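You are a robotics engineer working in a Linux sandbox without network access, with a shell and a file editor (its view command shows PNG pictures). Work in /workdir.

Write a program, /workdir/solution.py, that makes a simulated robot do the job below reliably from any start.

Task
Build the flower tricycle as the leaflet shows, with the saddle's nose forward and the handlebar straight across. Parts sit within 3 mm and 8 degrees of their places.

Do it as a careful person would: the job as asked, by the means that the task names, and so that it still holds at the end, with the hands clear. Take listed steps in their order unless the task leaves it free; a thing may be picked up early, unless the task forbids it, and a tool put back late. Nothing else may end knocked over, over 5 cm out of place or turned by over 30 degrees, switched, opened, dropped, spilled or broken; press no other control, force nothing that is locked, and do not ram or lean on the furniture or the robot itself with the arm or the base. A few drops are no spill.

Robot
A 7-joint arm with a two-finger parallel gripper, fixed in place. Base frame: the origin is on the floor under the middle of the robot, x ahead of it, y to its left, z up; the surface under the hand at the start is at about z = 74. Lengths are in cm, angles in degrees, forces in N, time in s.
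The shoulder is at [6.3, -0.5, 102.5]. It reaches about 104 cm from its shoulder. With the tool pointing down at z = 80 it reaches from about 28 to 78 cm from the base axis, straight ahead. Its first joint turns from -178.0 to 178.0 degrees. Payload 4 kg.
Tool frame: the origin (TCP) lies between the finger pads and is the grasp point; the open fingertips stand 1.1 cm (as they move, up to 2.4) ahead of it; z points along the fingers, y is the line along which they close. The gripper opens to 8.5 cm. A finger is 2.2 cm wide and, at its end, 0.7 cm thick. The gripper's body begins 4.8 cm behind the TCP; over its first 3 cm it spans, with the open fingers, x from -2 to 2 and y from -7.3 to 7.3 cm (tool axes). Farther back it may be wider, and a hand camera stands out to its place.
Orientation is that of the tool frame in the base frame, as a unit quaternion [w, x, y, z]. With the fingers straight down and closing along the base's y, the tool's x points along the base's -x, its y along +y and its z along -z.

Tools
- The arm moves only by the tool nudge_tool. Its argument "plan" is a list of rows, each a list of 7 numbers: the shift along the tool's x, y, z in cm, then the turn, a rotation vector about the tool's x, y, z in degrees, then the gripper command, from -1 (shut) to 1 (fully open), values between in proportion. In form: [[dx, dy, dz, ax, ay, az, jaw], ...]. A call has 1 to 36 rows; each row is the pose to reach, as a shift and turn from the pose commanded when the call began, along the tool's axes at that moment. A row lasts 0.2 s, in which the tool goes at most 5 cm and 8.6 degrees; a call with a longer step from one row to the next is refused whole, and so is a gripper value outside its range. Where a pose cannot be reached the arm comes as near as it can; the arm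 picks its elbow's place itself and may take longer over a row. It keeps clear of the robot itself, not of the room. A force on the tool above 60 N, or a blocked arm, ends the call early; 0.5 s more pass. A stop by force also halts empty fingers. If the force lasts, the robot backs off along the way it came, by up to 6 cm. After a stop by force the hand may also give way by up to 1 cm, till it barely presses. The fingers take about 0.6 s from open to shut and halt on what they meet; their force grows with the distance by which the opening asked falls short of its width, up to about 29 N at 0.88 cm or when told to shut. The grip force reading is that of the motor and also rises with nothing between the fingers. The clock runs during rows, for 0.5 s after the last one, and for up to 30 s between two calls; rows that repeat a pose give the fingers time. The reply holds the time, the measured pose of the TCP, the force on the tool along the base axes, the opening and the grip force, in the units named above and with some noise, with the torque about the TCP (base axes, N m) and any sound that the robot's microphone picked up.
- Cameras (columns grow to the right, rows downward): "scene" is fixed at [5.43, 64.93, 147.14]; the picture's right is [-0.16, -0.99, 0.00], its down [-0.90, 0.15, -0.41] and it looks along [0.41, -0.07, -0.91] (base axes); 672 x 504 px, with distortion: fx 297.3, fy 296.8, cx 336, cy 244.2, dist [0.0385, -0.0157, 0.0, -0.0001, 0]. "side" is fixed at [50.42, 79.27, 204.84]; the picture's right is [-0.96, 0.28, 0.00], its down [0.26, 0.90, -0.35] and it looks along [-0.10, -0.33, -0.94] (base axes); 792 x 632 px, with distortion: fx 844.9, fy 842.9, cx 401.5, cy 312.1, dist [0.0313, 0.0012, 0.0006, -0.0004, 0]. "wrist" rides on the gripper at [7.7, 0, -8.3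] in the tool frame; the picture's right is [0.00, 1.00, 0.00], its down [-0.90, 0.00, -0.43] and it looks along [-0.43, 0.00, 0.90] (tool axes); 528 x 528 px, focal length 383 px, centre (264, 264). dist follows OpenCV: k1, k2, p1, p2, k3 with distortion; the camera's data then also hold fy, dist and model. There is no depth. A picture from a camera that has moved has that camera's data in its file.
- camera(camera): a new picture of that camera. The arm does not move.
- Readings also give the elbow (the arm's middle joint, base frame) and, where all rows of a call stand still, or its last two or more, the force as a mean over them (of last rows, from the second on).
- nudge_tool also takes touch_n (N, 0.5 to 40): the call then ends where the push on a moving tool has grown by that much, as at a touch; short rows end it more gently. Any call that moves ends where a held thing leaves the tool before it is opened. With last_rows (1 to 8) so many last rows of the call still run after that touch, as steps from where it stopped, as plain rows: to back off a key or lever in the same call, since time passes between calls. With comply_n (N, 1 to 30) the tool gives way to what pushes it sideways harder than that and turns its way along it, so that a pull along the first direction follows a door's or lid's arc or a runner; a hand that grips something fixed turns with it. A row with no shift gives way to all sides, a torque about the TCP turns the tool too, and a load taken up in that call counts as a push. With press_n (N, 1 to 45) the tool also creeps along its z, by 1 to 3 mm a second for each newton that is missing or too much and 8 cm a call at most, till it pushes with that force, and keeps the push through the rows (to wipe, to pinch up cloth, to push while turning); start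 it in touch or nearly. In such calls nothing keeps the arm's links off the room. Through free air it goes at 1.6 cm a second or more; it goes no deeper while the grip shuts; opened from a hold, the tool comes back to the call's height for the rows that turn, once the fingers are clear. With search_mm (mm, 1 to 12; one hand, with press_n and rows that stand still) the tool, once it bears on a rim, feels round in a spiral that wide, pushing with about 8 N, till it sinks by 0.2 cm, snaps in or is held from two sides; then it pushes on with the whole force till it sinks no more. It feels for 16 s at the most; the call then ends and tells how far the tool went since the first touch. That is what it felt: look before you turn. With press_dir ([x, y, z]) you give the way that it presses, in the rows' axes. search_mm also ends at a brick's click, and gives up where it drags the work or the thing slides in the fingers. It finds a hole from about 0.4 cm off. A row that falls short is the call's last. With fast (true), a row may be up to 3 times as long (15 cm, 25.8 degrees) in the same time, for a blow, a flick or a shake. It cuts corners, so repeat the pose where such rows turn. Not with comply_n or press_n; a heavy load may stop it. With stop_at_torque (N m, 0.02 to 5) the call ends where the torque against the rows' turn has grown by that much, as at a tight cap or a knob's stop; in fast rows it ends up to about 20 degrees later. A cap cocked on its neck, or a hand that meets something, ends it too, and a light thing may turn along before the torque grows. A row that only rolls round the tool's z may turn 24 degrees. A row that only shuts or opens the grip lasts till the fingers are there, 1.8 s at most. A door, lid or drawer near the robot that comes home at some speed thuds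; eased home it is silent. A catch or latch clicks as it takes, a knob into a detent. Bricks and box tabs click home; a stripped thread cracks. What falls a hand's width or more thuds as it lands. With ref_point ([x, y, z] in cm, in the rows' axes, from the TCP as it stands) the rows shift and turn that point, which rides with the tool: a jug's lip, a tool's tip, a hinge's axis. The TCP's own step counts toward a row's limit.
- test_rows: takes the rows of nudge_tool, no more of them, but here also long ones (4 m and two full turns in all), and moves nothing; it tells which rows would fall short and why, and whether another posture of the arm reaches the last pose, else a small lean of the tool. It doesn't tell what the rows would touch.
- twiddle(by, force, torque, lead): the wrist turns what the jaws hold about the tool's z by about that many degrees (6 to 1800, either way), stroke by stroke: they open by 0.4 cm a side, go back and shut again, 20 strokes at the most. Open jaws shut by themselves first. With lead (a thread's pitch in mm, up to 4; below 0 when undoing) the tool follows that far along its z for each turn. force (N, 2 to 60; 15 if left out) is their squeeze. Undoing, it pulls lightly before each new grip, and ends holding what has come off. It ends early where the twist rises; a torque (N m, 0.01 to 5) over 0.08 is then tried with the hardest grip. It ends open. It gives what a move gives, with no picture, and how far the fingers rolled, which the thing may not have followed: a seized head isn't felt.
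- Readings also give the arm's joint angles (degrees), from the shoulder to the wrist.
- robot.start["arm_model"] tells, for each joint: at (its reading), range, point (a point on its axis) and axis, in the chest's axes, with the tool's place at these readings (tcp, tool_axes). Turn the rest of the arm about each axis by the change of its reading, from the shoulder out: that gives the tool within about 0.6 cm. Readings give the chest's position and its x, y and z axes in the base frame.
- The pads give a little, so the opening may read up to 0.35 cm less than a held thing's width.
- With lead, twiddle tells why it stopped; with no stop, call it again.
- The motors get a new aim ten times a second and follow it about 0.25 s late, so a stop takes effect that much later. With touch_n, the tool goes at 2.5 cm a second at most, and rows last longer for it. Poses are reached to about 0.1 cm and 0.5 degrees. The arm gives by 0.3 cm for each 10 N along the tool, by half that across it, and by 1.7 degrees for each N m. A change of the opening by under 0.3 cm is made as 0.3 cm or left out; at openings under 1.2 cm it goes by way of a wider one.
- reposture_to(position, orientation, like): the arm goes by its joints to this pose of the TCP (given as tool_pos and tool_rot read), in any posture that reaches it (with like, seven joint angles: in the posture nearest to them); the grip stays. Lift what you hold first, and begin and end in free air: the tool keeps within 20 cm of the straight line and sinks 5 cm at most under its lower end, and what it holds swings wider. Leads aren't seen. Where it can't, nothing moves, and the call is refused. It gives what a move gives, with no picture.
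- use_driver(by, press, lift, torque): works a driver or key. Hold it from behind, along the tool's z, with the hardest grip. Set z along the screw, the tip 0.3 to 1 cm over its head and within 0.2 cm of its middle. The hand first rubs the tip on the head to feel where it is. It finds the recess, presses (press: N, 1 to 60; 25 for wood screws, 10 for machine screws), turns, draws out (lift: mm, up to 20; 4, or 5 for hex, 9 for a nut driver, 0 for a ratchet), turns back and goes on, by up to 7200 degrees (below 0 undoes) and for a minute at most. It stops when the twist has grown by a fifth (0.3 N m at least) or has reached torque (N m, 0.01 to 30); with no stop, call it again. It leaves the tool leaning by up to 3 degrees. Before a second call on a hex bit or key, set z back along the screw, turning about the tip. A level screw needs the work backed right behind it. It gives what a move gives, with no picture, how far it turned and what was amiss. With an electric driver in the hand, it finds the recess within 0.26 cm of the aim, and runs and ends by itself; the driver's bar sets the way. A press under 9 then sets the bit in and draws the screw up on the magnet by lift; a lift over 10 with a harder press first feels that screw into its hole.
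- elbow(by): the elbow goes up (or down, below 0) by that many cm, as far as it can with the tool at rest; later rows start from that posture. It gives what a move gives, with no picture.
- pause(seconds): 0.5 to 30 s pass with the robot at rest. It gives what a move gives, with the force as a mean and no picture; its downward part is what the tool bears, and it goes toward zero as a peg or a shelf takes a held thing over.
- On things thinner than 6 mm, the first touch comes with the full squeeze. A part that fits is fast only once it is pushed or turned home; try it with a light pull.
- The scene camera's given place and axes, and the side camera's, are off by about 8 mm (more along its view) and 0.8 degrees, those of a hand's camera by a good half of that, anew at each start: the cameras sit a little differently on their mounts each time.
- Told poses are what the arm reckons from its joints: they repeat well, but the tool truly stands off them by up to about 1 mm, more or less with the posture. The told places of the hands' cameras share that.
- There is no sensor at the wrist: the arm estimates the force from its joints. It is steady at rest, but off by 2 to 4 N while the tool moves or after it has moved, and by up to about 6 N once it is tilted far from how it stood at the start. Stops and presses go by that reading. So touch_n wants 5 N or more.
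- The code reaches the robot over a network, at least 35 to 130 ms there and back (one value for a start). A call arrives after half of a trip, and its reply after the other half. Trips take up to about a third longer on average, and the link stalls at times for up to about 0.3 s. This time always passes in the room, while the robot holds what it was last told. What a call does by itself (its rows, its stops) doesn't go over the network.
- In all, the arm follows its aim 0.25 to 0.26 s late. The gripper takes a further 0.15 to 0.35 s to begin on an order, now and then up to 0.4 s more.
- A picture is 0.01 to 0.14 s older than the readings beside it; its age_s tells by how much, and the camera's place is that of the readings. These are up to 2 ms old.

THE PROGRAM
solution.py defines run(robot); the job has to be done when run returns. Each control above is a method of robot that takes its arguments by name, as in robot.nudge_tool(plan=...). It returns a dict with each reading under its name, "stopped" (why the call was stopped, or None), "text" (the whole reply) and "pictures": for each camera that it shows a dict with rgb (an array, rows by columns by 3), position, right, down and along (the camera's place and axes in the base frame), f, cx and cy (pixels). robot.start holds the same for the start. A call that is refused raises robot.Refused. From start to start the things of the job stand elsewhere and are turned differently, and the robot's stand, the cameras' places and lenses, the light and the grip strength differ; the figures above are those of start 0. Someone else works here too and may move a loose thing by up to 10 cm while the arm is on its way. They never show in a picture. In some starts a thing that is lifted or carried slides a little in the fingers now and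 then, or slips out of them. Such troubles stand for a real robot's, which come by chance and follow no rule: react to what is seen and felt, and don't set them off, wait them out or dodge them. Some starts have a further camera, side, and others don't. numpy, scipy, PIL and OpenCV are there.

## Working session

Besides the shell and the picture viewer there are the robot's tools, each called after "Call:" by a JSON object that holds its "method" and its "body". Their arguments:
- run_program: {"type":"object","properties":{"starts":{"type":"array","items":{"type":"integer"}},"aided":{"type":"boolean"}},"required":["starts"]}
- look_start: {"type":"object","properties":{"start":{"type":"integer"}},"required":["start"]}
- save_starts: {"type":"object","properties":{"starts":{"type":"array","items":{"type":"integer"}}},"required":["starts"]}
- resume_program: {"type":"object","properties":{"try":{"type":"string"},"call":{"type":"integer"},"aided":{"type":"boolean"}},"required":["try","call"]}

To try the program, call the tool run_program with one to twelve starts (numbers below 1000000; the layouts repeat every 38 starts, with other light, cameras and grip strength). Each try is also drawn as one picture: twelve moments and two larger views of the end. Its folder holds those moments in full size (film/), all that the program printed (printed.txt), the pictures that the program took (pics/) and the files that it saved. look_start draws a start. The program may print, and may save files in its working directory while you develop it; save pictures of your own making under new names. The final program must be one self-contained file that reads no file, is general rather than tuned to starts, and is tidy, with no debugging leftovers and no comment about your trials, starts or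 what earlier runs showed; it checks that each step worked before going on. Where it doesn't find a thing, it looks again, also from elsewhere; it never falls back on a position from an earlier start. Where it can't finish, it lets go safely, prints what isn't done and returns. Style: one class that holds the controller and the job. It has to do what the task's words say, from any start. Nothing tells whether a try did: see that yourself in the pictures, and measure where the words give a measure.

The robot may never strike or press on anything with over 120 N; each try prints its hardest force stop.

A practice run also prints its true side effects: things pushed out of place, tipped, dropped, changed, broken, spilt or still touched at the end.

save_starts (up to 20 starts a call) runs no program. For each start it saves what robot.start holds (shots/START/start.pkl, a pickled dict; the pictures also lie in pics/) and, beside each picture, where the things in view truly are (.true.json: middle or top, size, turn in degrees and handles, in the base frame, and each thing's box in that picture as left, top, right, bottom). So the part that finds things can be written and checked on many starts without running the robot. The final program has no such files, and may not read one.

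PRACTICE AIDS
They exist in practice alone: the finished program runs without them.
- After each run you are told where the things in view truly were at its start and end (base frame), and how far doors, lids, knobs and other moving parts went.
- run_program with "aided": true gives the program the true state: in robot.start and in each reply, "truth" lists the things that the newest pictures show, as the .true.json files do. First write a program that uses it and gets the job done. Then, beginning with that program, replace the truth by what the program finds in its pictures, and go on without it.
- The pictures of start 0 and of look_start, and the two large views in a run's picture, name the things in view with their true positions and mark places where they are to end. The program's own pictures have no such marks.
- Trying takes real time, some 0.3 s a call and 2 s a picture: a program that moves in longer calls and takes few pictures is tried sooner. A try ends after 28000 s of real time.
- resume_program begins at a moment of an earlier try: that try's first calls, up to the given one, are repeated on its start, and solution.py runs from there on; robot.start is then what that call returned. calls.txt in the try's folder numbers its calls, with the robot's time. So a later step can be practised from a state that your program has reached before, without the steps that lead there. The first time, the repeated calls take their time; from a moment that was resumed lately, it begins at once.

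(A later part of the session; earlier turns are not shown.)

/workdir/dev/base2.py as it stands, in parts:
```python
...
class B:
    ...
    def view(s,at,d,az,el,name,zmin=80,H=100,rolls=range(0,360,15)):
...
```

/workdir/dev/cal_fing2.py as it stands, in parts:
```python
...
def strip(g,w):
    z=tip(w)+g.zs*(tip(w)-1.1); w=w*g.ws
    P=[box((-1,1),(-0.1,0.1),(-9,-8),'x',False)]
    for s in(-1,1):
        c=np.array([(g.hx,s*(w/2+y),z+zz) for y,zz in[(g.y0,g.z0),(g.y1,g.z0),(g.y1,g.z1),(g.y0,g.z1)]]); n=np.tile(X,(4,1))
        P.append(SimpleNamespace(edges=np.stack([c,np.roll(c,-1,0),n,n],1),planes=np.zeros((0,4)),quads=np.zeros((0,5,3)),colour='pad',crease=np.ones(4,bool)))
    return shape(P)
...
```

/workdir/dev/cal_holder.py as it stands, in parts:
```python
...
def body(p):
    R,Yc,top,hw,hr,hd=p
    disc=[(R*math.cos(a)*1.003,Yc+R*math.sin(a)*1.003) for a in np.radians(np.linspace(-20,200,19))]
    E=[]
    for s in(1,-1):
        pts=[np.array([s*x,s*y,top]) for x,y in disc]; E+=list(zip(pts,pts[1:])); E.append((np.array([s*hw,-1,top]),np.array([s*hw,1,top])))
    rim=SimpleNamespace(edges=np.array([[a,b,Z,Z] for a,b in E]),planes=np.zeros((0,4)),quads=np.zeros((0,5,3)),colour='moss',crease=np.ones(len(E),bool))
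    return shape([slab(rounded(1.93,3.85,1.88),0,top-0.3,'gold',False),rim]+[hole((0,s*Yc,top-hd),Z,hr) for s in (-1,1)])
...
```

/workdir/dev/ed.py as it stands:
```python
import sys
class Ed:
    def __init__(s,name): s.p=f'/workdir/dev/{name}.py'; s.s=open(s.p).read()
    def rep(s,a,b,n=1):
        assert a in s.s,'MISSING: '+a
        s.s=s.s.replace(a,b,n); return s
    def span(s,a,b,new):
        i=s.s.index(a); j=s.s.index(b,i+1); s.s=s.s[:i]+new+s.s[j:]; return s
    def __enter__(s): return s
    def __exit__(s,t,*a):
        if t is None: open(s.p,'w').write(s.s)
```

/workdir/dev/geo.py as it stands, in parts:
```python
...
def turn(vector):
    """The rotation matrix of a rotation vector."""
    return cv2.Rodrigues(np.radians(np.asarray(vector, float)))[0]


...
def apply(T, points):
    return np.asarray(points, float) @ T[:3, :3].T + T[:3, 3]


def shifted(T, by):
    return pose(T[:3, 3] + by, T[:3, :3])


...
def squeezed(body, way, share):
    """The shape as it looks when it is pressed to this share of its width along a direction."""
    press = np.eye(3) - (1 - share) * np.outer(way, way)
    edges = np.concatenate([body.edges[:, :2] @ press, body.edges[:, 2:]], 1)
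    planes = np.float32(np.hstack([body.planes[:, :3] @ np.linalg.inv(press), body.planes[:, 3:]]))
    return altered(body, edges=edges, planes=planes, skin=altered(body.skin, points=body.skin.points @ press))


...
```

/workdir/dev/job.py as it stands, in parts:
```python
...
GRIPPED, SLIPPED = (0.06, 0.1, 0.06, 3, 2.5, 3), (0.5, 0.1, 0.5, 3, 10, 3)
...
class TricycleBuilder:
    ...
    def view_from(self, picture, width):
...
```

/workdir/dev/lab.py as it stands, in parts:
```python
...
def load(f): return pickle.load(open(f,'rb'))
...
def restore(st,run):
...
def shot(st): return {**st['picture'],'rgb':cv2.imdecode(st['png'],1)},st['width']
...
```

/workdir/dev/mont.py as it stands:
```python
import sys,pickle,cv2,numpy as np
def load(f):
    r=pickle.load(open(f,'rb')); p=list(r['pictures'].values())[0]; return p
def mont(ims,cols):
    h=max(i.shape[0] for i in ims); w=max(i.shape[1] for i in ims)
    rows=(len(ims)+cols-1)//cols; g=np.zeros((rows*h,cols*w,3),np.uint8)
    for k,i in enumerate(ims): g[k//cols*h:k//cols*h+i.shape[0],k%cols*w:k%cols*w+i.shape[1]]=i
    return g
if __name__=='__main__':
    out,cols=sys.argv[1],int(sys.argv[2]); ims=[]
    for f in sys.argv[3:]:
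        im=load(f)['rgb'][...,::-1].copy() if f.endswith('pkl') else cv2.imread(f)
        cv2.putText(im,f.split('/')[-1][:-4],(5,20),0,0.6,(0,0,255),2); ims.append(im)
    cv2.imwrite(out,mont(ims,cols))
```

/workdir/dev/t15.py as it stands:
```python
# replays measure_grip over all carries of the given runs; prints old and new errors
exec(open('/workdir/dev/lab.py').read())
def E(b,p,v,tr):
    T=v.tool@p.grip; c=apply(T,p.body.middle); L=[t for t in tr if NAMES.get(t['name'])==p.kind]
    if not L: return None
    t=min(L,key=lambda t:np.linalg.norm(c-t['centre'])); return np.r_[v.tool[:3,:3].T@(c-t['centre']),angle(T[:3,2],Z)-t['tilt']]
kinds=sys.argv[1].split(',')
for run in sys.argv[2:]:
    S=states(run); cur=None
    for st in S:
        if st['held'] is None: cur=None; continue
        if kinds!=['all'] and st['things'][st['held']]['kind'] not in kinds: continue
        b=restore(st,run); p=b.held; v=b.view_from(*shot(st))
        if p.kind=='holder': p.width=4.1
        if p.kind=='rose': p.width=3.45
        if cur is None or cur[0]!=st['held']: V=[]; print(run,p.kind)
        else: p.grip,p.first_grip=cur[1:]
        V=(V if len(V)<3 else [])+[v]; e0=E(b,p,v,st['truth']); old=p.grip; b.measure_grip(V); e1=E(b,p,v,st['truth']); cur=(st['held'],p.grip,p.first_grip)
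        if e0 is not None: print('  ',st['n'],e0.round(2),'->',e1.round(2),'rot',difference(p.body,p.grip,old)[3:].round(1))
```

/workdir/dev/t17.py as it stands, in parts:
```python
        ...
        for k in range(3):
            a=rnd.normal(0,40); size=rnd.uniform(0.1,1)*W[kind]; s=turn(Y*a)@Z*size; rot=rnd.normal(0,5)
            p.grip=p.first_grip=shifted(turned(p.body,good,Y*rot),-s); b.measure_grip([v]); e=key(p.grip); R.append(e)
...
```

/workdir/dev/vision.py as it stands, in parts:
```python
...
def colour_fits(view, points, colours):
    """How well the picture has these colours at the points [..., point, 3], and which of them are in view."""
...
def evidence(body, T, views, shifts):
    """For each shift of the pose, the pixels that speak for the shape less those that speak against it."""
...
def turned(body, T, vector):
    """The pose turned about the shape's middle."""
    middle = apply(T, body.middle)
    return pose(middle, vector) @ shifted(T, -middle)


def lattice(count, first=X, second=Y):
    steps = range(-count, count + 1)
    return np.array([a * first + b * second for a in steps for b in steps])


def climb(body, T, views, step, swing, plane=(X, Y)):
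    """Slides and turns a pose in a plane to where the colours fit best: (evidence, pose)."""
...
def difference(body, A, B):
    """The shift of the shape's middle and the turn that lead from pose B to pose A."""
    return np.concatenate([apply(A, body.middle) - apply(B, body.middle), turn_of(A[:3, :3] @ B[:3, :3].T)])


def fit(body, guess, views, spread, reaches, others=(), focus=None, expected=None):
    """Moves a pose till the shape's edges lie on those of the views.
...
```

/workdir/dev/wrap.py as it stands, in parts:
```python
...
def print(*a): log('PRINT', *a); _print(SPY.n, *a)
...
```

```bash
cd /workdir/dev; export OMP_NUM_THREADS=1 OPENBLAS_NUM_THREADS=1
python3 - <<'E'
from ed import Ed
with Ed('vision') as e:
    e.rep("""        fits, shown = colour_fits(view, points + shifts[:, None], colours)
        total += (shown * (fits - 0.4)) @ areas
""","""        fits, shown = colour_fits(view, points + shifts[:, None], colours)
        to_middle = apply(T, body.middle) - view.camera[:3, 3]
        total += (shown * (fits - 0.4)) @ areas * (to_middle @ to_middle) / np.square(to_middle + shifts).sum(1)
""")
E
cat > t18.py <<'E'
# statistics of firm against loose fits
exec(open('/workdir/dev/lab.py').read())
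G=[o for o in load('/tmp/grips.pk') if o['err']<0.25]
rnd=np.random.default_rng(1); N=int(sys.argv[1])
W={'wheel':2.6,'holder':1.5,'rose':1.0,'pin':0.8,'axle':1.0,'saddle':0.8,'handlebar':1.0}
SL=(1.0,0.1,1.0,3,12,3)
def both(body,g,seen):
    firm = fit(body, g, seen, GRIPPED, (5, 3, 2, 2))
    slides = lattice(10, Z, X) * body.radius/14
    slid = shifted(g, slides[evidence(body, g, seen, slides).argmax()])
    starts = g, climb(body, slid, seen, body.radius/20, 10, (Z, X))[1]
    L=[fit(body, T, seen, SL, (8, 5, 3, 2, 2), expected=shifted(g,(apply(T,body.middle)-apply(g,body.middle)))) for T in starts]
    return firm,L
out=[]
for kind in W:
    L=[o for o in G if o['kind']==kind]; L=[L[i] for i in rnd.permutation(len(L))[:N]]
    for o in L:
        b=restore(o['st'],o['run']); p=b.held; v=b.view_from(*shot(o['st'])); good=o['good']; body=p.body
        if body.soft: body=squeezed(body,good[1,:3],min(1,b.width/{'holder':4.1,'rose':3.45}[kind]))
        tip=np.array([0,0,p.body.corners[:,2].min()]) if kind!='wheel' else np.zeros(3)
        for k in range(4):
            a=rnd.normal(0,40); size=rnd.uniform(0.05,1)*W[kind]*(k>0); s=turn(Y*a)@Z*size; rot=rnd.normal(0,5)*(k>0)
            g=shifted(turned(p.body,good,Y*rot),-s); firm,Ls=both(body,g,[v.in_hand])
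            out.append(dict(kind=kind,run=o['run'],n=o['st']['n'],k=k,size=size,fits=[(f.support,f.agreement,evidence(body,f.pose,[v.in_hand],np.zeros((1,3)))[0],np.linalg.norm(apply(f.pose,tip)-apply(good,tip)),np.linalg.norm(apply(f.pose,tip)-apply(firm.pose,tip)),difference(body,f.pose,good)) for f in [firm,*Ls]]))
pickle.dump(out,open('/tmp/gf.pk','wb'))
E
time python3 t18.py 40
cat > /tmp/a.py <<'E'
import pickle,numpy as np
O=pickle.load(open('/tmp/gf.pk','rb'))
for kind in dict.fromkeys(o['kind'] for o in O):
    K=[o for o in O if o['kind']==kind]
    def best(o): return max(o['fits'][1:],key=lambda f:f[0]*f[1])
    nul=np.array([(best(o)[0]-o['fits'][0][0],best(o)[0]/o['fits'][0][0],best(o)[3],o['fits'][0][0],best(o)[2]/o['fits'][0][2]) for o in K if o['k']==0])
    print(kind,'support',np.median(nul[:,3]).round(),'null gain',np.percentile(nul[:,0],[50,90,100]).round(1),'ratio',np.percentile(nul[:,1],[50,90,100]).round(2),'ev',np.percentile(nul[:,4],[50,90,100]).round(2),'loose err',np.percentile(nul[:,2],[50,90,100]).round(2))
    sl=np.array([(best(o)[0]-o['fits'][0][0],best(o)[0]/o['fits'][0][0],best(o)[3],o['fits'][0][3],min(f[3] for f in o['fits'][1:]),best(o)[2]/max(o['fits'][0][2],1)) for o in K if o['k'] and o['fits'][0][3]>0.2])
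    print('    slid gain',np.percentile(sl[:,0],[0,10,25,50]).round(1),'ratio',np.percentile(sl[:,1],[0,10,25,50]).round(2),'ev',np.percentile(sl[:,5],[0,10,25,50]).round(2),'loose err',np.percentile(sl[:,2],[50,90,100]).round(2),'oracle',np.percentile(sl[:,4],[50,90,100]).round(2))
E
python3 /tmp/a.py
```

```text
wheel support 124.0 null gain [ 1.1  4.1 18.2] ratio [1.01 1.03 1.16] ev [1.   1.01 1.04] loose err [0.02 0.08 0.12]
    slid gain [ 3.4 25.  48.4 59. ] ratio [1.06 1.38 1.7  1.95] ev [1.   1.05 1.1  1.26] loose err [0.02 0.09 0.59] oracle [0.02 0.08 0.13]
holder support 167.0 null gain [ 1.2  5.2 13.2] ratio [1.01 1.03 1.08] ev [1.   1.01 1.02] loose err [0.02 0.09 0.15]
    slid gain [ 50.2  58.3  97.3 117.2] ratio [1.4  1.54 2.41 3.26] ev [0.97 1.09 1.12 1.36] loose err [0.02 0.09 0.17] oracle [0.02 0.08 0.16]
rose support 119.0 null gain [1.2 6.3 9.1] ratio [1.01 1.06 1.13] ev [1.   1.01 1.01] loose err [0.09 0.22 0.28]
    slid gain [ 0.7 31.3 49.4 63.7] ratio [1.01 1.47 1.68 2.27] ev [0.97 1.02 1.07 1.21] loose err [0.08 0.39 0.99] oracle [0.06 0.24 0.62]
pin support 54.0 null gain [1.1 5.  8.4] ratio [1.02 1.09 1.16] ev [1.01 1.19 1.99] loose err [0.15 0.31 0.62]
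    slid gain [ 0.7  7.5 13.6 26.7] ratio [1.01 1.18 1.42 2.11] ev [-311.65    0.99    1.16    1.78] loose err [0.21 0.55 1.94] oracle [0.18 0.54 0.9 ]
axle support 84.0 null gain [ 1.8  9.6 13. ] ratio [1.02 1.11 1.12] ev [1.   1.03 1.16] loose err [0.14 0.38 0.57]
    slid gain [ 0.  18.9 28.9 43.5] ratio [1.   1.33 1.47 1.96] ev [0.96 1.01 1.05 1.25] loose err [0.13 0.42 0.54] oracle [0.13 0.4  0.52]
saddle support 79.0 null gain [ 0.7  6.1 10.3] ratio [1.01 1.07 1.14] ev [1.   1.02 1.03] loose err [0.08 0.76 0.99]
    slid gain [ 3.  19.2 30.1 48.3] ratio [1.03 1.28 1.6  2.56] ev [0.99 1.02 1.06 1.15] loose err [0.07 0.52 1.  ] oracle [0.07 0.34 1.  ]
handlebar support 89.0 null gain [ 2.4  6.9 12.6] ratio [1.03 1.08 1.15] ev [1.   1.01 1.01] loose err [0.09 0.2  0.22]
    slid gain [14.1 23.3 34.3 51.8] ratio [1.19 1.36 1.61 2.3 ] ev [1.03 1.11 1.16 1.32] loose err [0.08 0.21 0.8 ] oracle [0.07 0.18 0.8 ]
real	0m54.739s
user	0m54.564s
sys	0m0.156s
```

```bash
cd /workdir/dev; export OMP_NUM_THREADS=1 OPENBLAS_NUM_THREADS=1
python3 - <<'E'
from ed import Ed
with Ed('job') as e:
    e.rep("(0.06, 0.1, 0.06, 3, 2.5, 3), (0.5, 0.1, 0.5, 3, 10, 3)","(0.06, 0.1, 0.06, 3, 2.5, 3), (0.35, 0.1, 0.35, 3, 10, 3)")
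    e.rep("""        starts = part.grip, climb(body, part.grip, seen[-1:], 0.35, 10, (Z, X))[1]
        loose = max([fit(body, T, seen[-1:], SLIPPED, (8, 5, 3, 2, 2), expected=part.grip) for T in starts],
                    key=lambda f: f.support * f.agreement)
        if loose.support > 1.15 * firm.support + 3 and loose.agreement > 1.1 * firm.agreement:
""","""        slides, fall = lattice(10, Z, X) * body.radius / 14, np.r_[self.tool[2, :3] * [1, 0, 1], 0, 0, 0]
        slid = shifted(part.grip, slides[evidence(body, part.grip, seen[-1:], slides).argmax()])
        spread = np.diag(np.square(SLIPPED)) + np.outer(fall, fall) * body.radius
        loose = max([fit(body, T, seen[-1:], spread, (8, 5, 3, 2, 2), expected=part.grip)
                     for T in (part.grip, slid, climb(body, slid, seen[-1:], body.radius / 20, 10, (Z, X))[1])],
                    key=lambda f: f.support * f.agreement)
        if loose.support > (1.06 if part.kind == 'wheel' else 1.15) * firm.support + 3 and loose.agreement > firm.agreement:
""")
E
sed -i 's/a=rnd.normal(0,40); size=rnd.uniform(0.1,1)\*W\[kind\]; s=turn(Y\*a)@Z\*size/a=rnd.normal(0,20); size=rnd.uniform(0.1,1)*W[kind]; s=turn(Y*a)@unit(-b.tool[2,:3]*[1,0,1])*size/' t17.py
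python3 t17.py all 20 1 ; python3 t17.py wheel,axle 40 2 -v; python3 t15.py wheel 021_start5 | head -14
```

```text
wheel still: tip [0.01 0.03 0.12] | slid: tip [0.02 0.04 0.1  0.17] deg [0.1 0.2 0.8] bad 0/60 t 0.11
holder still: tip [0.01 0.01 0.02] | slid: tip [0.02 0.05 0.07 0.18] deg [0.2 0.6 0.9] bad 0/54 t 0.11
rose still: tip [0.01 0.02 0.02] | slid: tip [0.1  0.17 0.33 0.71] deg [0.3 1.8 6. ] bad 12/60 t 0.10
pin still: tip [0.02 0.03 0.05] | slid: tip [0.13 0.19 0.28 0.67] deg [1.5 3.4 6.2] bad 14/60 t 0.07
axle still: tip [0.01 0.03 0.05] | slid: tip [0.18 0.36 0.49 0.79] deg [1.1 3.7 6.9] bad 26/60 t 0.07
saddle still: tip [0.02 0.04 0.05] | slid: tip [0.07 0.17 0.5  0.9 ] deg [ 0.8  6.5 13.5] bad 11/60 t 0.08
handlebar still: tip [0.01 0.02 0.03] | slid: tip [0.07 0.14 0.18 0.36] deg [0.3 1.4 2.5] bad 4/54 t 0.07
    019_start1 73 [0.16 0.   1.87] 2 -> [-0.12  0.02 -0.8   0.93  1.85 -0.37] [0.81 1.01]
    021_start15 64 [0.68 0.   0.52] -4 -> [-0.04  0.01  0.16  0.45 -3.72 -0.22] [0.17 0.5 ]
    021_start15 64 [1.24 0.   0.92] -3 -> [-0.05  0.01  0.17  0.45 -3.48 -0.22] [0.18 0.5 ]
    021_start15 59 [2.26 0.   1.23] -7 -> [-0.92  0.03  0.5   0.67 -6.26  0.33] [1.05 0.73]
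    021_start15 59 [0.83 0.   0.09] -2 -> [-0.06  0.01  0.15  0.41 -3.78 -0.27] [0.17 0.49]
    019_start1 68 [0.22 0.   2.17] -9 -> [ 0.1   0.04 -0.25 -0.15 -9.32 -0.64] [0.27 0.6 ]
    019_start1 70 [-0.01  0.    1.67] -4 -> [ 0.13  0.02 -0.28  0.29 -3.56 -0.41] [0.31 0.48]
wheel still: tip [0.01 0.02 0.03] | slid: tip [0.02 0.06 0.1  1.05] deg [0.  0.3 1. ] bad 4/120 t 0.10
    019_start19 221 [-0.12  0.    0.26] -1 -> [ 0.12 -0.   -0.24  0.04 -1.83  0.11] [0.37 1.83]
    019_start19 221 [0.41 0.   0.75] -3 -> [-0.01 -0.   -0.09  0.01 -2.6   0.07] [0.25 2.61]
    019_start19 221 [-0.2   0.    0.58] -6 -> [ 0.22 -0.02 -0.56  0.03 -7.68  0.69] [1.06 7.71]
    021_start15 278 [-0.04  0.    0.13] -1 -> [-0.1  -0.    0.17 -0.05 -1.11 -0.02] [0.26 1.11]
    021_start15 278 [-0.02  0.    0.13] 1 -> [-0.01  0.   -0.11 -0.35  2.49  0.03] [0.27 2.49]
    021_start15 278 [-0.06  0.    0.9 ] -4 -> [-0.1  -0.    0.17 -0.08 -1.14 -0.01] [0.26 1.14]
    019_start2 249 [0.08 0.   0.46] -2 -> [-0.03  0.    0.09  0.04 -1.5   0.01] [0.19 1.5 ]
    019_start2 249 [-0.18  0.    0.36] 0 -> [ 0.21 -0.   -0.33  0.04  2.11 -0.03] [0.5  2.11]
    019_start2 249 [0.8  0.   0.49] 4 -> [-0.16  0.01  0.29 -0.17 -3.2   0.31] [0.52 3.21]
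    019_start1 230 [0.23 0.   0.76] -2 -> [-0.06 -0.    0.13  0.21 -1.38  0.21] [0.23 1.39]
    019_start1 230 [-0.32  0.    0.77] -3 -> [-0.06 -0.    0.13  0.24 -1.37  0.23] [0.22 1.39]
    019_start1 230 [0.17 0.   0.7 ] -6 -> [-0.06 -0.    0.14  0.2  -1.58  0.2 ] [0.25 1.59]
    019_start14 221 [0.11 0.   0.48] -4 -> [ 0.01 -0.   -0.12 -0.07 -2.5  -0.17] [0.27 2.51]
    019_start14 221 [-0.07  0.    0.93] -12 -> [ 0.04  0.   -0.18 -0.16 -3.37 -0.12] [0.39 3.38]
    019_start14 221 [-0.09  0.    0.22] -2 -> [ 0.08  0.   -0.22 -0.1  -2.93 -0.21] [0.41 2.94]
    019_start14 226 [-0.04  0.    0.29] 4 -> [ 0.02  0.   -0.08  0.17 -1.43 -0.16] [0.17 1.44]
    019_start14 226 [-0.07  0.    0.47] -2 -> [ 0.02  0.   -0.13 -0.03 -2.71 -0.18] [0.3  2.71]
    019_start19 218 [-0.07  0.    0.51] -6 -> [ 0.12  0.   -0.46  0.03 -7.89 -0.23] [0.96 7.89]
    021_start15 283 [-0.08  0.    0.67] -1 -> [-0.13  0.01  0.27 -0.27 -2.48  0.29] [0.44 2.5 ]
    021_start15 283 [-0.44  0.    0.74] 2 -> [-0.07  0.    0.15 -0.21 -1.47  0.23] [0.25 1.49]
    021_start15 283 [0.29 0.   0.56] -1 -> [-0.19  0.    0.37 -0.14 -3.34  0.28] [0.61 3.36]
    019_start14 223 [-0.07  0.    0.25] -10 -> [ 0.03  0.   -0.29 -0.03 -6.48 -0.21] [0.69 6.48]
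    021_start15 276 [0.15 0.   0.78] -2 -> [-0.04 -0.01  0.2  -0.09  0.93  0.02] [0.15 0.93]
    019_start1 228 [-0.01  0.    0.35] 1 -> [-0.07 -0.01  0.12  0.16 -0.86  0.07] [0.19 0.86]
    019_start1 228 [-0.08  0.    0.4 ] 6 -> [-0.07 -0.01  0.11  0.15 -0.66  0.07] [0.17 0.66]
    019_start1 228 [0.3  0.   0.56] 3 -> [-0.07 -0.01  0.12  0.15 -0.93  0.08] [0.2  0.93]
    019_start19 216 [0.1  0.   0.18] -4 -> [-0.07 -0.   -0.15 -0.04 -5.02  0.12] [0.46 5.02]
    019_start33 220 [0.1  0.   0.57] 1 -> [-0.04 -0.    0.18 -0.02 -3.37 -0.21] [0.39 3.38]
    019_start33 220 [-0.07  0.    0.95] -7 -> [-0.05 -0.    0.19  0.08 -3.56 -0.22] [0.41 3.57]
    019_start33 218 [0.44 0.   0.68] -9 -> [-0.06  0.    0.12 -0.01 -3.44 -0.01] [0.34 3.44]
    019_start33 218 [-0.1   0.    0.44] 2 -> [-0.05  0.    0.1  -0.09 -0.88 -0.04] [0.16 0.88]
    019_start1 226 [-0.04  0.    0.38] -9 -> [-0.05 -0.01  0.14 -0.03 -2.16 -0.08] [0.28 2.16]
    019_start33 223 [0.03 0.   0.59] -5 -> [-0.12 -0.    0.23 -0.04 -2.36 -0.2 ] [0.4  2.36]
    019_start33 223 [0.05 0.   0.24] 4 -> [-0.11 -0.    0.21 -0.07 -2.   -0.27] [0.35 2.02]
    019_start33 223 [0.1  0.   0.21] -3 -> [-0.13 -0.    0.24  0.06 -2.48 -0.22] [0.42 2.48]
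    019_start1 233 [0.02 0.   0.38] 0 -> [-0.07 -0.    0.14  0.14 -1.42  0.18] [0.24 1.43]
    019_start1 233 [0.03 0.   0.67] 2 -> [-0.06 -0.    0.13  0.13 -1.26  0.18] [0.21 1.27]
    019_start1 233 [0.06 0.   0.3 ] -2 -> [-0.09 -0.01  0.17  0.13 -1.69  0.22] [0.29 1.71]
    021_start15 280 [0.03 0.   0.6 ] 1 -> [-0.1  -0.01  0.17 -0.27 -0.9  -0.14] [0.24 0.91]
    021_start15 280 [0.15 0.   0.65] -3 -> [-0.11 -0.01  0.19 -0.15 -1.3  -0.2 ] [0.29 1.32]
    021_start15 280 [-0.23  0.    0.94] 4 -> [-0.09 -0.01  0.13 -0.18 -0.32 -0.04] [0.17 0.32]
axle still: tip [0.01 0.04 0.05] | slid: tip [0.18 0.3  0.44 1.06] deg [1.1 3.4 7.9] bad 33/72 t 0.07
021_start5 wheel
   33 [ 0.05 -0.02  0.05  0.16] -> [ 0.05 -0.01  0.03 -0.22] rot [-0.4  0.1  0.4]
   35 [-0.   -0.02 -0.03 -0.07] -> [-0.   -0.02 -0.04 -0.05] rot [ 0.  0. -0.]
   37 [ 0.01 -0.07  0.   -0.04] -> [ 0.01 -0.07  0.   -0.03] rot [ 0.  0. -0.]
   40 [ 0.02  0.01 -0.06 -0.  ] -> [ 0.02  0.02 -0.05 -0.16] rot [-0.2 -0.2 -0. ]
   42 [-0.    0.03  0.01 -0.08] -> [ 0.01  0.02 -0.01  0.05] rot [ 0.1 -0.   0.1]
021_start5 wheel
   58 [ 0.26  0.02 -2.34 -0.08] -> [ 0.    0.01 -0.08 -0.03] rot [-0.   0.1  0.1]
   60 [ 0.08  0.04 -0.05  0.03] -> [ 0.07  0.03 -0.04  0.04] rot [ 0.  -0.   0.1]
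   62 [ 0.05 -0.05 -0.08 -0.1 ] -> [ 0.05 -0.05 -0.07 -0.08] rot [-0.  0. -0.]
   65 [ 0.    0.04 -0.05 -0.19] -> [ 0.01  0.04 -0.06 -0.1 ] rot [-0.1 -0.1  0. ]
   67 [ 0.02  0.06 -0.07 -0.07] -> [ 0.02  0.06 -0.07 -0.09] rot [0. 0. 0.]
   71 [-0.13  0.01 -0.21 -0.13] -> [-0.07 -0.    0.01 -0.19] rot [ 0.  -0.2  0.1]
   75 [ 0.45 -0.09  0.89 -0.46] -> [-0.07 -0.07  0.08  0.02] rot [-0.5  2.  -0.2]
```

```bash
cd /workdir; for r in runs/*; do [ -f $r/log.txt ] && grep -E " grip " $r/log.txt | python3 -c "
import sys,re,json
for l in sys.stdin:
    m=re.findall(r'\[[^]]*\]',l)
    d=json.loads(m[0])
    if max(map(abs,d[:3]))>0.25 and ' pin ' not in l: print('$r',l.strip())
"; done | cut -c1-170; grep -h "left the fingers" runs/0{0,1}*/printed.txt 2>/dev/null | wc -l
```

```text
runs/012_start18 88 213 grip wheel [-0.04,0.01,0.55,0.0,-0.6,-0.01] err [-0.08,0.01,0.02] tilt 90/90
runs/013_start11 31 108 grip wheel [0.22,0.04,1.57,-0.47,-9.52,-0.1] err [0.08,-0.05,-0.03] tilt 90/90
runs/013_start18 56 158 grip wheel [-0.03,-0.02,0.31,-0.25,-0.44,0.44] err [0.01,0.01,0.05] tilt 90/91
runs/013_start18 205 435 grip wheel [0.13,-0.02,-0.68,0.17,-3.87,0.98] err [0.0,0.03,0.13] tilt 91/90
runs/013_start18 216 464 grip wheel [-0.34,-0.01,1.89,0.11,-10.42,-0.41] err [-0.05,0.01,0.02] tilt 90/91
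runs/015_start11 175 394 grip wheel [-0.06,-0.0,0.7,0.28,-0.82,-0.22] err [0.09,0.03,0.03] tilt 90/90
runs/016_start11 223 466 grip holder [-0.45,0.01,0.52,0.57,-3.69,0.18] err [-0.33,-0.07,-0.43] tilt 4/1
runs/016_start11 262 511 grip holder [-0.08,-0.0,0.47,0.14,1.73,0.08] err [0.18,0.06,-0.33] tilt 2/5
runs/016_start11 324 658 grip rose [-0.77,0.01,1.28,-0.11,23.02,-0.83] err [0.37,-0.01,-1.64] tilt 41/64
runs/017_start0 31 120 grip wheel [0.06,0.0,1.29,0.49,-2.89,-0.11] err [0.03,0.14,0.23] tilt 90/90
runs/017_start0 239 517 grip wheel [0.16,-0.04,0.69,0.83,1.86,0.12] err [-0.01,-0.02,-0.0] tilt 91/90
runs/017_start33 56 180 grip wheel [0.07,0.0,0.38,-0.15,0.26,-0.01] err [0.02,0.02,0.09] tilt 90/90
runs/017_start33 405 864 grip rose [0.28,0.01,-0.04,0.08,0.59,0.12] err [-0.56,-0.25,-1.03] tilt 1/17
runs/021_start31 116 380 grip wheel [-0.87,-0.01,-0.41,0.35,-1.05,-0.16] err [0.0,0.01,0.05] tilt 90/90
runs/021_start36 157 768 grip wheel [-0.39,-0.0,1.64,-0.09,0.06,-0.22] err [0.08,0.04,0.21] tilt 90/90
runs/021_start36 320 1308 grip wheel [0.03,0.02,0.57,-0.37,-0.28,-0.27] err [0.11,-0.07,0.15] tilt 90/91
runs/021_start4 82 238 grip wheel [-0.13,-0.03,1.39,0.53,-1.8,0.13] err [-0.08,-0.03,0.19] tilt 90/90
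runs/021_start7 84 311 grip wheel [-0.01,0.01,0.27,-0.02,-0.39,-0.07] err [-0.02,0.04,0.05] tilt 90/90
6Traceback (most recent call last):
  File "<string>", line 5, in <module>
    d=json.loads(m[0])
    return _default_decoder.decode(s)
           ~~~~~~~~~~~~~~~~~~~~~~~^^^
    obj, end = self.raw_decode(s, idx=_w(s, 0).end())
               ~~~~~~~~~~~~~~~^^^^^^^^^^^^^^^^^^^^^^^
    obj, end = self.scan_once(s, idx)
               ~~~~~~~~~~~~~~^^^^^^^^
json.decoder.JSONDecodeError: Expecting ',' delimiter: line 1 column 9 (char 8)
Traceback (most recent call last):
  File "<string>", line 5, in <module>
    d=json.loads(m[0])
json.decoder.JSONDecodeError: Expecting ',' delimiter: line 1 column 4 (char 3)
Traceback (most recent call last):
  File "<string>", line 5, in <module>
    d=json.loads(m[0])
json.decoder.JSONDecodeError: Expecting ',' delimiter: line 1 column 9 (char 8)
Traceback (most recent call last):
  File "<string>", line 5, in <module>
    d=json.loads(m[0])
                 ~^^^
IndexError: list index out of range
Traceback (most recent call last):
  File "<string>", line 5, in <module>
    d=json.loads(m[0])
                 ~^^^
IndexError: list index out of range
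Traceback (most recent call last):
  File "<string>", line 5, in <module>
    d=json.loads(m[0])
                 ~^^^
IndexError: list index out of range
Traceback (most recent call last):
  File "<string>", line 5, in <module>
    d=json.loads(m[0])
                 ~^^^
IndexError: list index out of range
```

```bash
cd /workdir; grep -H "left the fingers" runs/*/log.txt | grep -v 021_ | cut -c1-150; echo; grep -H -E "DROP|left the fingers|EXAMINED" runs/021*/log.txt | sed 's/runs.021_start//; s/.log.txt//' | cut -c1-130 | head -90
```

```text
runs/011_start18/log.txt:76 190 PRINT right rear wheel: the wheel left the fingers
runs/013_start18/log.txt:306 620 PRINT right rose: the rose left the fingers
runs/016_start11/log.txt:282 547 PRINT left rose: the rose left the fingers
runs/017_start33/log.txt:320 741 PRINT right rose: the rose left the fingers
runs/019_start13/log.txt:192 410 PRINT front wheel: the wheel left the fingers
runs/019_start14/log.txt:133 320 PRINT right linchpin: the pin left the fingers

15:88 223 EXAMINED pin [31.11,-31.21,74.76] err [-0.66,0.61,-0.04] tilt 90/90 settled True cpu 3
15:234 491 DROP axle [32.13,-15.44,97.79]
15:236 494 PRINT front axle: the axle left the fingers
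15:248 518 EXAMINED axle [33.88,-17.26,75.03] err [0.1,0.0,0.03] tilt 83/84 settled True cpu 1
15:300 640 DROP holder [43.64,-28.83,97.73]
15:302 643 PRINT flower holder: the holder left the fingers
15:314 666 EXAMINED holder [43.51,-28.98,76.32] err [0.11,-0.08,-0.08] tilt 0/0 settled True cpu 2
31:65 207 DROP wheel [19.24,49.23,100.1]
31:67 210 PRINT right rear wheel: the wheel left the fingers
31:79 238 EXAMINED wheel [26.38,54.0,78.49] err [-0.02,0.0,-0.01] tilt 90/90 settled True cpu 13
31:89 299 DROP wheel [26.73,42.39,102.54]
31:91 302 PRINT right rear wheel: the wheel left the fingers
31:103 328 EXAMINED wheel [29.06,40.71,78.47] err [-0.04,0.01,-0.03] tilt 90/90 settled True cpu 7
31:139 421 EXAMINED pin [51.34,34.35,74.81] err [-0.01,0.04,0.01] tilt 90/90 settled True cpu 1
31:149 438 DROP pin [42.54,42.4,97.86]
31:151 442 PRINT left linchpin: the pin left the fingers
31:163 468 EXAMINED pin LOST settled False cpu 0
31:217 572 EXAMINED pin LOST settled True cpu 0
31:253 638 EXAMINED pin [51.75,34.45,74.81] err [0.03,0.02,0.01] tilt 90/90 settled True cpu 1
31:281 700 EXAMINED pin LOST settled True cpu 0
31:343 816 EXAMINED pin LOST settled True cpu 0
31:404 929 EXAMINED pin LOST settled True cpu 0
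31:444 1003 EXAMINED pin LOST settled True cpu 0
31:483 1076 EXAMINED pin LOST settled True cpu 0
31:523 1149 EXAMINED pin LOST settled True cpu 0
31:563 1223 EXAMINED pin LOST settled True cpu 0
31:603 1296 EXAMINED pin LOST settled True cpu 0
31:643 1371 EXAMINED pin LOST settled True cpu 0
31:683 1446 EXAMINED pin LOST settled True cpu 0
31:723 1520 EXAMINED pin LOST settled True cpu 0
31:763 1595 EXAMINED pin LOST settled True cpu 0
31:803 1670 EXAMINED pin LOST settled True cpu 0
31:843 1744 EXAMINED pin LOST settled True cpu 0
31:883 1821 EXAMINED pin LOST settled True cpu 0
31:923 1896 EXAMINED pin LOST settled True cpu 0
31:962 1970 EXAMINED pin LOST settled True cpu 0
31:1002 2045 EXAMINED pin LOST settled True cpu 0
36:30 124 DROP wheel [41.3,20.07,99.65]
36:32 127 PRINT left rear wheel: the wheel left the fingers
36:44 156 EXAMINED wheel [38.21,23.01,78.53] err [0.01,0.01,0.03] tilt 90/90 settled True cpu 15
36:173 859 PRINT left rear wheel: the wheel left the fingers
36:185 888 EXAMINED wheel LOST settled False cpu 35
36:246 1078 EXAMINED wheel LOST settled True cpu 4
36:259 1122 PRINT right rear wheel: the wheel left the fingers
36:274 1163 EXAMINED wheel LOST settled True cpu 3
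36:310 1258 EXAMINED wheel [55.9,40.13,78.53] err [0.1,0.03,0.03] tilt 90/90 settled True cpu 19
36:344 1346 DROP pin [37.15,40.07,99.54]
36:346 1350 PRINT left linchpin: the pin left the fingers
36:358 1379 EXAMINED pin [10.02,45.58,75.76] err [-0.08,0.38,1.25] tilt 0/90 settled True cpu 5
36:369 1412 EXAMINED pin [13.37,44.36,77.43] err [-1.06,0.57,2.55] tilt 106/90 settled False cpu 5
36:380 1444 EXAMINED pin [17.79,42.95,77.56] err [-1.04,0.57,2.68] tilt 107/90 settled False cpu 6
36:391 1476 EXAMINED pin [22.41,41.24,74.84] err [-0.82,0.34,0.05] tilt 90/90 settled True cpu 7
36:402 1509 EXAMINED pin [25.9,40.1,74.84] err [0.08,0.11,0.04] tilt 90/90 settled True cpu 6
36:475 1655 EXAMINED pin [74.37,21.95,74.85] err [0.03,-0.09,0.05] tilt 90/90 settled True cpu 4
36:491 1705 EXAMINED pin [72.94,24.15,75.69] err [-0.81,0.5,0.96] tilt 77/90 settled False cpu 6
36:502 1742 EXAMINED pin [77.93,21.19,75.65] err [-0.63,0.41,1.09] tilt 33/90 settled False cpu 7
36:513 1780 EXAMINED pin [82.42,18.53,74.85] err [-0.73,0.47,0.05] tilt 90/90 settled True cpu 5
36:527 1820 EXAMINED pin [87.07,15.77,75.57] err [-1.21,0.62,0.9] tilt 64/90 settled False cpu 5
36:538 1852 EXAMINED pin [91.06,13.33,75.64] err [-1.24,0.58,1.0] tilt 58/90 settled False cpu 5
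36:549 1883 EXAMINED pin [95.28,10.99,74.85] err [-0.86,0.53,0.05] tilt 90/90 settled True cpu 3
36:574 1945 EXAMINED pin [98.8,8.92,74.84] err [0.06,-0.03,0.04] tilt 90/90 settled True cpu 1
36:585 1976 DROP pin [4.09,64.46,99.66]
36:587 1979 PRINT right linchpin: the pin left the fingers
36:599 2009 EXAMINED pin [-6.18,67.2,76.96] err [-1.05,1.13,2.08] tilt 105/90 settled False cpu 6
36:610 2044 EXAMINED pin [-1.94,64.5,76.81] err [-1.21,1.34,1.94] tilt 105/90 settled False cpu 6
36:621 2080 EXAMINED pin [2.42,61.76,77.02] err [-1.25,1.49,2.14] tilt 105/90 settled False cpu 10
36:632 2116 EXAMINED pin [7.08,58.68,76.83] err [-1.08,1.32,1.98] tilt 101/90 settled False cpu 8
36:643 2152 EXAMINED pin [11.94,55.14,75.47] err [-0.63,0.8,0.94] tilt 26/90 settled False cpu 7
36:654 2193 EXAMINED pin [16.68,51.99,75.51] err [-0.88,0.96,0.82] tilt 67/90 settled False cpu 6
36:665 2235 EXAMINED pin [22.85,48.09,75.76] err [-0.15,0.59,1.25] tilt 0/90 settled True cpu 8
36:676 2271 EXAMINED pin [26.14,45.54,74.83] err [0.09,0.08,0.03] tilt 90/90 settled True cpu 6
4:57 157 DROP wheel [30.07,47.0,99.99]
4:59 160 PRINT right rear wheel: the wheel left the fingers
4:71 188 EXAMINED wheel [27.87,42.22,76.65] err [-0.03,0.02,0.05] tilt 155/154 settled False cpu 44
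4:110 289 EXAMINED pin [41.83,37.29,74.02] err [0.17,-0.31,-0.92] tilt 117/90 settled False cpu 4
4:120 315 DROP pin [46.73,29.49,97.03]
4:122 318 PRINT left linchpin: the pin left the fingers
4:134 341 EXAMINED pin [35.09,38.55,74.83] err [0.89,-0.11,0.03] tilt 90/90 settled True cpu 6
4:145 384 EXAMINED pin [49.11,38.42,74.83] err [-0.03,0.01,0.03] tilt 90/90 settled True cpu 1
4:218 551 EXAMINED pin [32.68,39.38,74.84] err [-0.01,-0.08,0.04] tilt 90/90 settled True cpu 1
4:227 603 EXAMINED pin [32.69,39.4,74.84] err [-0.0,-0.06,0.04] tilt 90/90 settled True cpu 1
4:236 652 EXAMINED pin [32.68,39.4,74.83] err [-0.01,-0.06,0.03] tilt 90/90 settled True cpu 1
4:245 701 EXAMINED pin [32.69,39.4,74.83] err [-0.01,-0.05,0.03] tilt 90/90 settled True cpu 1
4:254 752 EXAMINED pin [32.68,39.4,74.83] err [-0.01,-0.06,0.03] tilt 90/90 settled True cpu 1
4:263 803 EXAMINED pin [32.7,39.39,74.83] err [0.01,-0.07,0.03] tilt 90/90 settled True cpu 1
4:272 851 EXAMINED pin [32.69,39.39,74.83] err [-0.0,-0.07,0.03] tilt 90/90 settled True cpu 1
4:281 900 EXAMINED pin [32.69,39.39,74.83] err [-0.01,-0.07,0.03] tilt 90/90 settled True cpu 1
4:290 949 EXAMINED pin [32.66,39.4,74.83] err [-0.03,-0.06,0.03] tilt 90/90 settled True cpu 1
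4:299 998 EXAMINED pin [32.69,39.4,74.83] err [-0.01,-0.07,0.03] tilt 90/90 settled True cpu 1
4:308 1045 EXAMINED pin [32.7,39.39,74.83] err [0.0,-0.07,0.03] tilt 90/90 settled True cpu 1
```

```bash
cd /workdir; sh dev/S 021_start36 30 150 | head -60; echo; sh dev/S 021_start7 0 150 | head -40
```

```text
30 DROP wheel [41.3,20.07,99.65]
31 nud 3 [41.29,20.08,99.65] e[-0.03,0.0,-0.01] F[0.7,0.3,-0.4] w 2.9 0.1 heard: thud
32 PRINT left rear wheel: the wheel left the fingers
44 EXAMINED wheel [38.21,23.01,78.53] err [0.01,0.01,0.03] tilt 90/90 settled True cpu 15
44 PLAN left rear wheel to left rear wheel cost 3.0 w 1.46 -8 38 cpu 17
59 PLAN left rear wheel to left rear wheel cost 3.0 w 1.46 -8 38 cpu 17
76 PLAN left rear wheel to left rear wheel cost 3.0 w 1.46 -8 38 cpu 18
93 PLAN left rear wheel to left rear wheel cost 3.0 w 1.46 -8 38 cpu 16
110 PLAN left rear wheel to left rear wheel cost 3.0 w 1.46 -8 38 cpu 16
127 PLAN left rear wheel to left rear wheel cost 3.0 w 1.46 -8 38 cpu 18
144 PLAN left rear wheel to left rear wheel cost 3.0 w 1.46 -8 38 cpu 17
161 PLAN left rear wheel to left rear wheel cost 3.0 w 1.46 -8 38 cpu 19
173 rep 0 [6.34,63.73,100.28] F[0.2,2.0,0.6] w 0.45 0.0 [87 47 -2 43 -3 87 57] heard: thud stopped: the held thing left the tool
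173 PRINT left rear wheel: the wheel left the fingers
174 nud 3 [6.37,63.7,100.3] e[0.03,-0.03,0.02] F[0.0,2.8,0.4] w 8.47 0.0 heard: thud
185 EXAMINED wheel LOST settled False cpu 35
212 PLAN left rear wheel to left rear wheel cost 3.1 w 1.46 -8 38 cpu 13
229 nud 8 {'touch_n': 8} [43.87,22.55,81.02] e[-0.03,0.05,-0.04] F[0.6,0.3,-0.6] w 1.4 34.6 
231 nud 12 {'touch_n': 8} [46.03,24.63,81.08] e[-0.01,-0.01,0.01] F[0.5,-0.4,-2.4] w 1.4 34.4 
235 MOUNTED left rear wheel 1 True [-0.0,0.0,-0.0,0.46] err [0.08,-0.08,0.1] tilt 90/90
246 EXAMINED wheel LOST settled True cpu 4
246 PLAN right rear wheel to right rear wheel cost 3.3 w 1.46 0 0 cpu 9
259 nud 9 [55.92,40.11,92.29] e[-0.04,0.03,4.13] F[0.5,2.0,1.2] w 0.56 0.0 heard: thud stopped in row 6: the held thing left the tool
259 PRINT right rear wheel: the wheel left the fingers
274 EXAMINED wheel LOST settled True cpu 3
310 EXAMINED wheel [55.9,40.13,78.53] err [0.1,0.03,0.03] tilt 90/90 settled True cpu 19
310 PLAN right rear wheel to right rear wheel cost 3.1 w 1.46 0 0 cpu 9
326 nud 8 {'touch_n': 8} [53.15,37.16,85.82] e[0.04,0.02,0.04] F[0.3,0.9,1.6] w 1.4 33.6 
328 nud 12 {'touch_n': 8} [51.05,34.97,85.8] e[0.07,0.0,0.04] F[3.3,2.2,2.3] w 1.4 33.1 
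332 MOUNTED right rear wheel 1 True [-0.03,-0.01,0.01,0.3] err [0.06,-0.06,0.08] tilt 90/90
332 PLAN left linchpin to head tube cost 6.6 w 1.58 -8 82 cpu 1
344 DROP pin [37.15,40.07,99.54]
345 nud 3 [37.16,40.05,99.55] e[0.05,-0.02,-0.02] F[0.8,2.8,1.7] w 3.04 0.0 heard: thud, thud
346 PRINT left linchpin: the pin left the fingers
358 EXAMINED pin [10.02,45.58,75.76] err [-0.08,0.38,1.25] tilt 0/90 settled True cpu 5
358 PLAN left linchpin to left linchpin cost 1.6 w 1.58 0 0 cpu 5
360 PRINT left linchpin: the pin lies otherwise than planned for
369 EXAMINED pin [13.37,44.36,77.43] err [-1.06,0.57,2.55] tilt 106/90 settled False cpu 5
369 PLAN left linchpin to head tube cost 6.3 w 1.58 -30 75 cpu 2
371 PRINT left linchpin: the pin lies otherwise than planned for
380 EXAMINED pin [17.79,42.95,77.56] err [-1.04,0.57,2.68] tilt 107/90 settled False cpu 6
380 PLAN left linchpin to head tube cost 7.2 w 1.58 -33 77 cpu 3
382 PRINT left linchpin: the pin lies otherwise than planned for
391 EXAMINED pin [22.41,41.24,74.84] err [-0.82,0.34,0.05] tilt 90/90 settled True cpu 7
391 PLAN left linchpin to head tube cost 7.1 w 1.58 0 90 cpu 1
393 PRINT left linchpin: the pin lies otherwise than planned for
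402 EXAMINED pin [25.9,40.1,74.84] err [0.08,0.11,0.04] tilt 90/90 settled True cpu 6
402 PLAN left linchpin to table cost 16.1 w 3.9 0 0 cpu 8
417 PLAN left linchpin to head tube cost 6.2 w 1.58 -8 82 cpu 1
437 nud 10 {'touch_n': 8} [36.94,40.3,88.2] e[0.08,-0.02,0.05] F[4.7,3.3,6.8] w 1.57 37.0 
441 MOUNTED head tube 1 True [-0.0,0.0,-0.0,0.12] err [-0.03,0.07,0.13] tilt 0/6
441 PLAN left linchpin to left linchpin cost 1.4 w 1.58 0 0 cpu 4
446 MOUNTED head tube 1 True [-0.03,-0.02,-0.4,1.7] err [0.01,0.07,-0.27] tilt 2/6
448 MOUNTED head tube 2 True [-0.05,-0.02,-0.4,1.76] err [0.02,0.06,-0.27] tilt 2/6
461 nud 9 {'touch_n': 8} [41.85,25.45,83.76] e[0.07,0.1,0.03] F[2.5,4.7,1.5] w 1.57 37.7 
465 MOUNTED left linchpin 1 True [-0.08,-0.01,0.02,4.05] err [0.04,-0.08,0.07] tilt 4/6
465 PLAN NONE
475 EXAMINED pin [74.37,21.95,74.85] err [0.03,-0.09,0.05] tilt 90/90 settled True cpu 4
475 PLAN NONE
475 SHOVE pin

10 REFUSED reposture_to it found no way there; nothing moved
22 PLAN left rear wheel to left rear wheel cost 3.2 w 1.46 0 0 cpu 20
33 DROP wheel [19.28,52.21,102.59]
34 nud 3 [19.28,52.23,102.54] e[-0.03,0.02,-0.01] F[-1.5,-0.4,3.0] w 2.92 0.0 heard: thud
35 PRINT left rear wheel: the wheel left the fingers
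47 EXAMINED wheel [17.69,51.62,78.47] err [-0.01,0.02,-0.03] tilt 90/90 settled True cpu 40
47 PLAN left rear wheel to left rear wheel cost 3.2 w 1.46 0 0 cpu 22
57 DROP wheel [18.7,47.7,102.05]
58 nud 3 [18.7,47.7,102.06] e[-0.0,-0.01,0.01] F[-2.6,-1.0,1.9] w 2.92 0.0 heard: thud
59 PRINT left rear wheel: the wheel left the fingers
71 EXAMINED wheel [13.98,41.78,78.46] err [-0.02,-0.02,-0.04] tilt 90/90 settled True cpu 15
71 PLAN left rear wheel to left rear wheel cost 3.2 w 1.46 0 0 cpu 20
87 nud 2 [20.23,46.38,84.98] e[-0.05,-0.02,0.02] F[-0.9,-0.1,1.0] w 1.4 41.8 heard: thud
88 nud 9 {'touch_n': 8} [21.96,45.12,84.95] e[0.03,0.02,-0.0] F[-3.3,-0.6,0.7] w 1.4 42.2 
90 nud 12 {'touch_n': 8} [24.3,43.24,84.95] e[-0.0,0.0,-0.02] F[-2.1,0.6,1.5] w 1.4 42.2 
94 MOUNTED left rear wheel 1 True [0.02,-0.01,-0.01,0.37] err [-0.01,0.04,0.02] tilt 90/90
94 PLAN right rear wheel to right rear wheel cost 3.3 w 1.46 0 0 cpu 14
106 DROP wheel [35.61,36.2,102.47]
107 nud 3 [35.64,36.2,102.5] e[0.04,-0.02,0.03] F[-1.8,-0.7,1.3] w 2.92 0.2 heard: thud
108 PRINT right rear wheel: the wheel left the fingers
122 EXAMINED wheel LOST settled True cpu 18
122 PLAN right rear wheel to right rear wheel cost 9.5 w 2.0 -30 45 cpu 2
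140 nud 9 {'touch_n': 8} [37.9,32.65,81.22] e[0.0,0.02,-0.01] F[-1.3,-2.1,1.5] w 1.96 36.6 
142 nud 12 {'touch_n': 8} [35.54,34.45,81.2] e[0.03,-0.02,-0.0] F[-1.4,-3.3,2.3] w 1.96 36.3 
146 MOUNTED right rear wheel 1 True [0.01,0.02,-0.03,0.16] err [0.01,0.04,0.03] tilt 90/90
146 PLAN left linchpin to head tube cost 6.3 w 1.58 -8 82 cpu 1
165 nud 10 {'touch_n': 8} [37.36,47.74,88.97] e[-0.02,-0.0,0.16] F[-3.6,-3.6,6.4] w 1.6 40.9 
169 MOUNTED head tube 1 True [-0.01,0.0,-0.08,0.23] err [0.08,-0.0,0.0] tilt 0/1
169 PLAN left linchpin to left linchpin cost 0.8 w 1.58 0 0 cpu 3
174 MOUNTED head tube 1 True [-0.03,-0.02,-0.18,0.52] err [0.09,-0.03,-0.1] tilt 0/1
176 MOUNTED head tube 2 True [-0.04,0.01,-0.24,0.62] err [0.06,-0.03,-0.16] tilt 0/1
189 nud 9 {'touch_n': 8} [22.33,44.76,83.81] e[0.07,0.01,0.15] F[0.0,-2.4,4.3] w 1.6 36.8 
193 MOUNTED left linchpin 1 True [-0.06,0.02,-0.02,2.42] err [-0.03,-0.02,-0.01] tilt 2/4
193 PLAN right linchpin to head tube cost 6.3 w 1.58 -7 82 cpu 1
205 DROP pin [44.42,37.17,97.34]
206 nud 3 [44.44,37.17,97.33] e[0.0,0.0,0.02] F[-0.7,-0.6,1.8] w 3.04 0.1 heard: thud, thud
207 PRINT right linchpin: the pin left the fingers
219 EXAMINED pin [41.13,50.4,76.18] err [0.01,0.01,-0.02] tilt 90/90 settled True cpu 6
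219 PLAN right linchpin to table cost 20.5 w 1.9 8 7 cpu 14
234 PLAN right linchpin to head tube cost 6.4 w 1.58 -7 82 cpu 1
```

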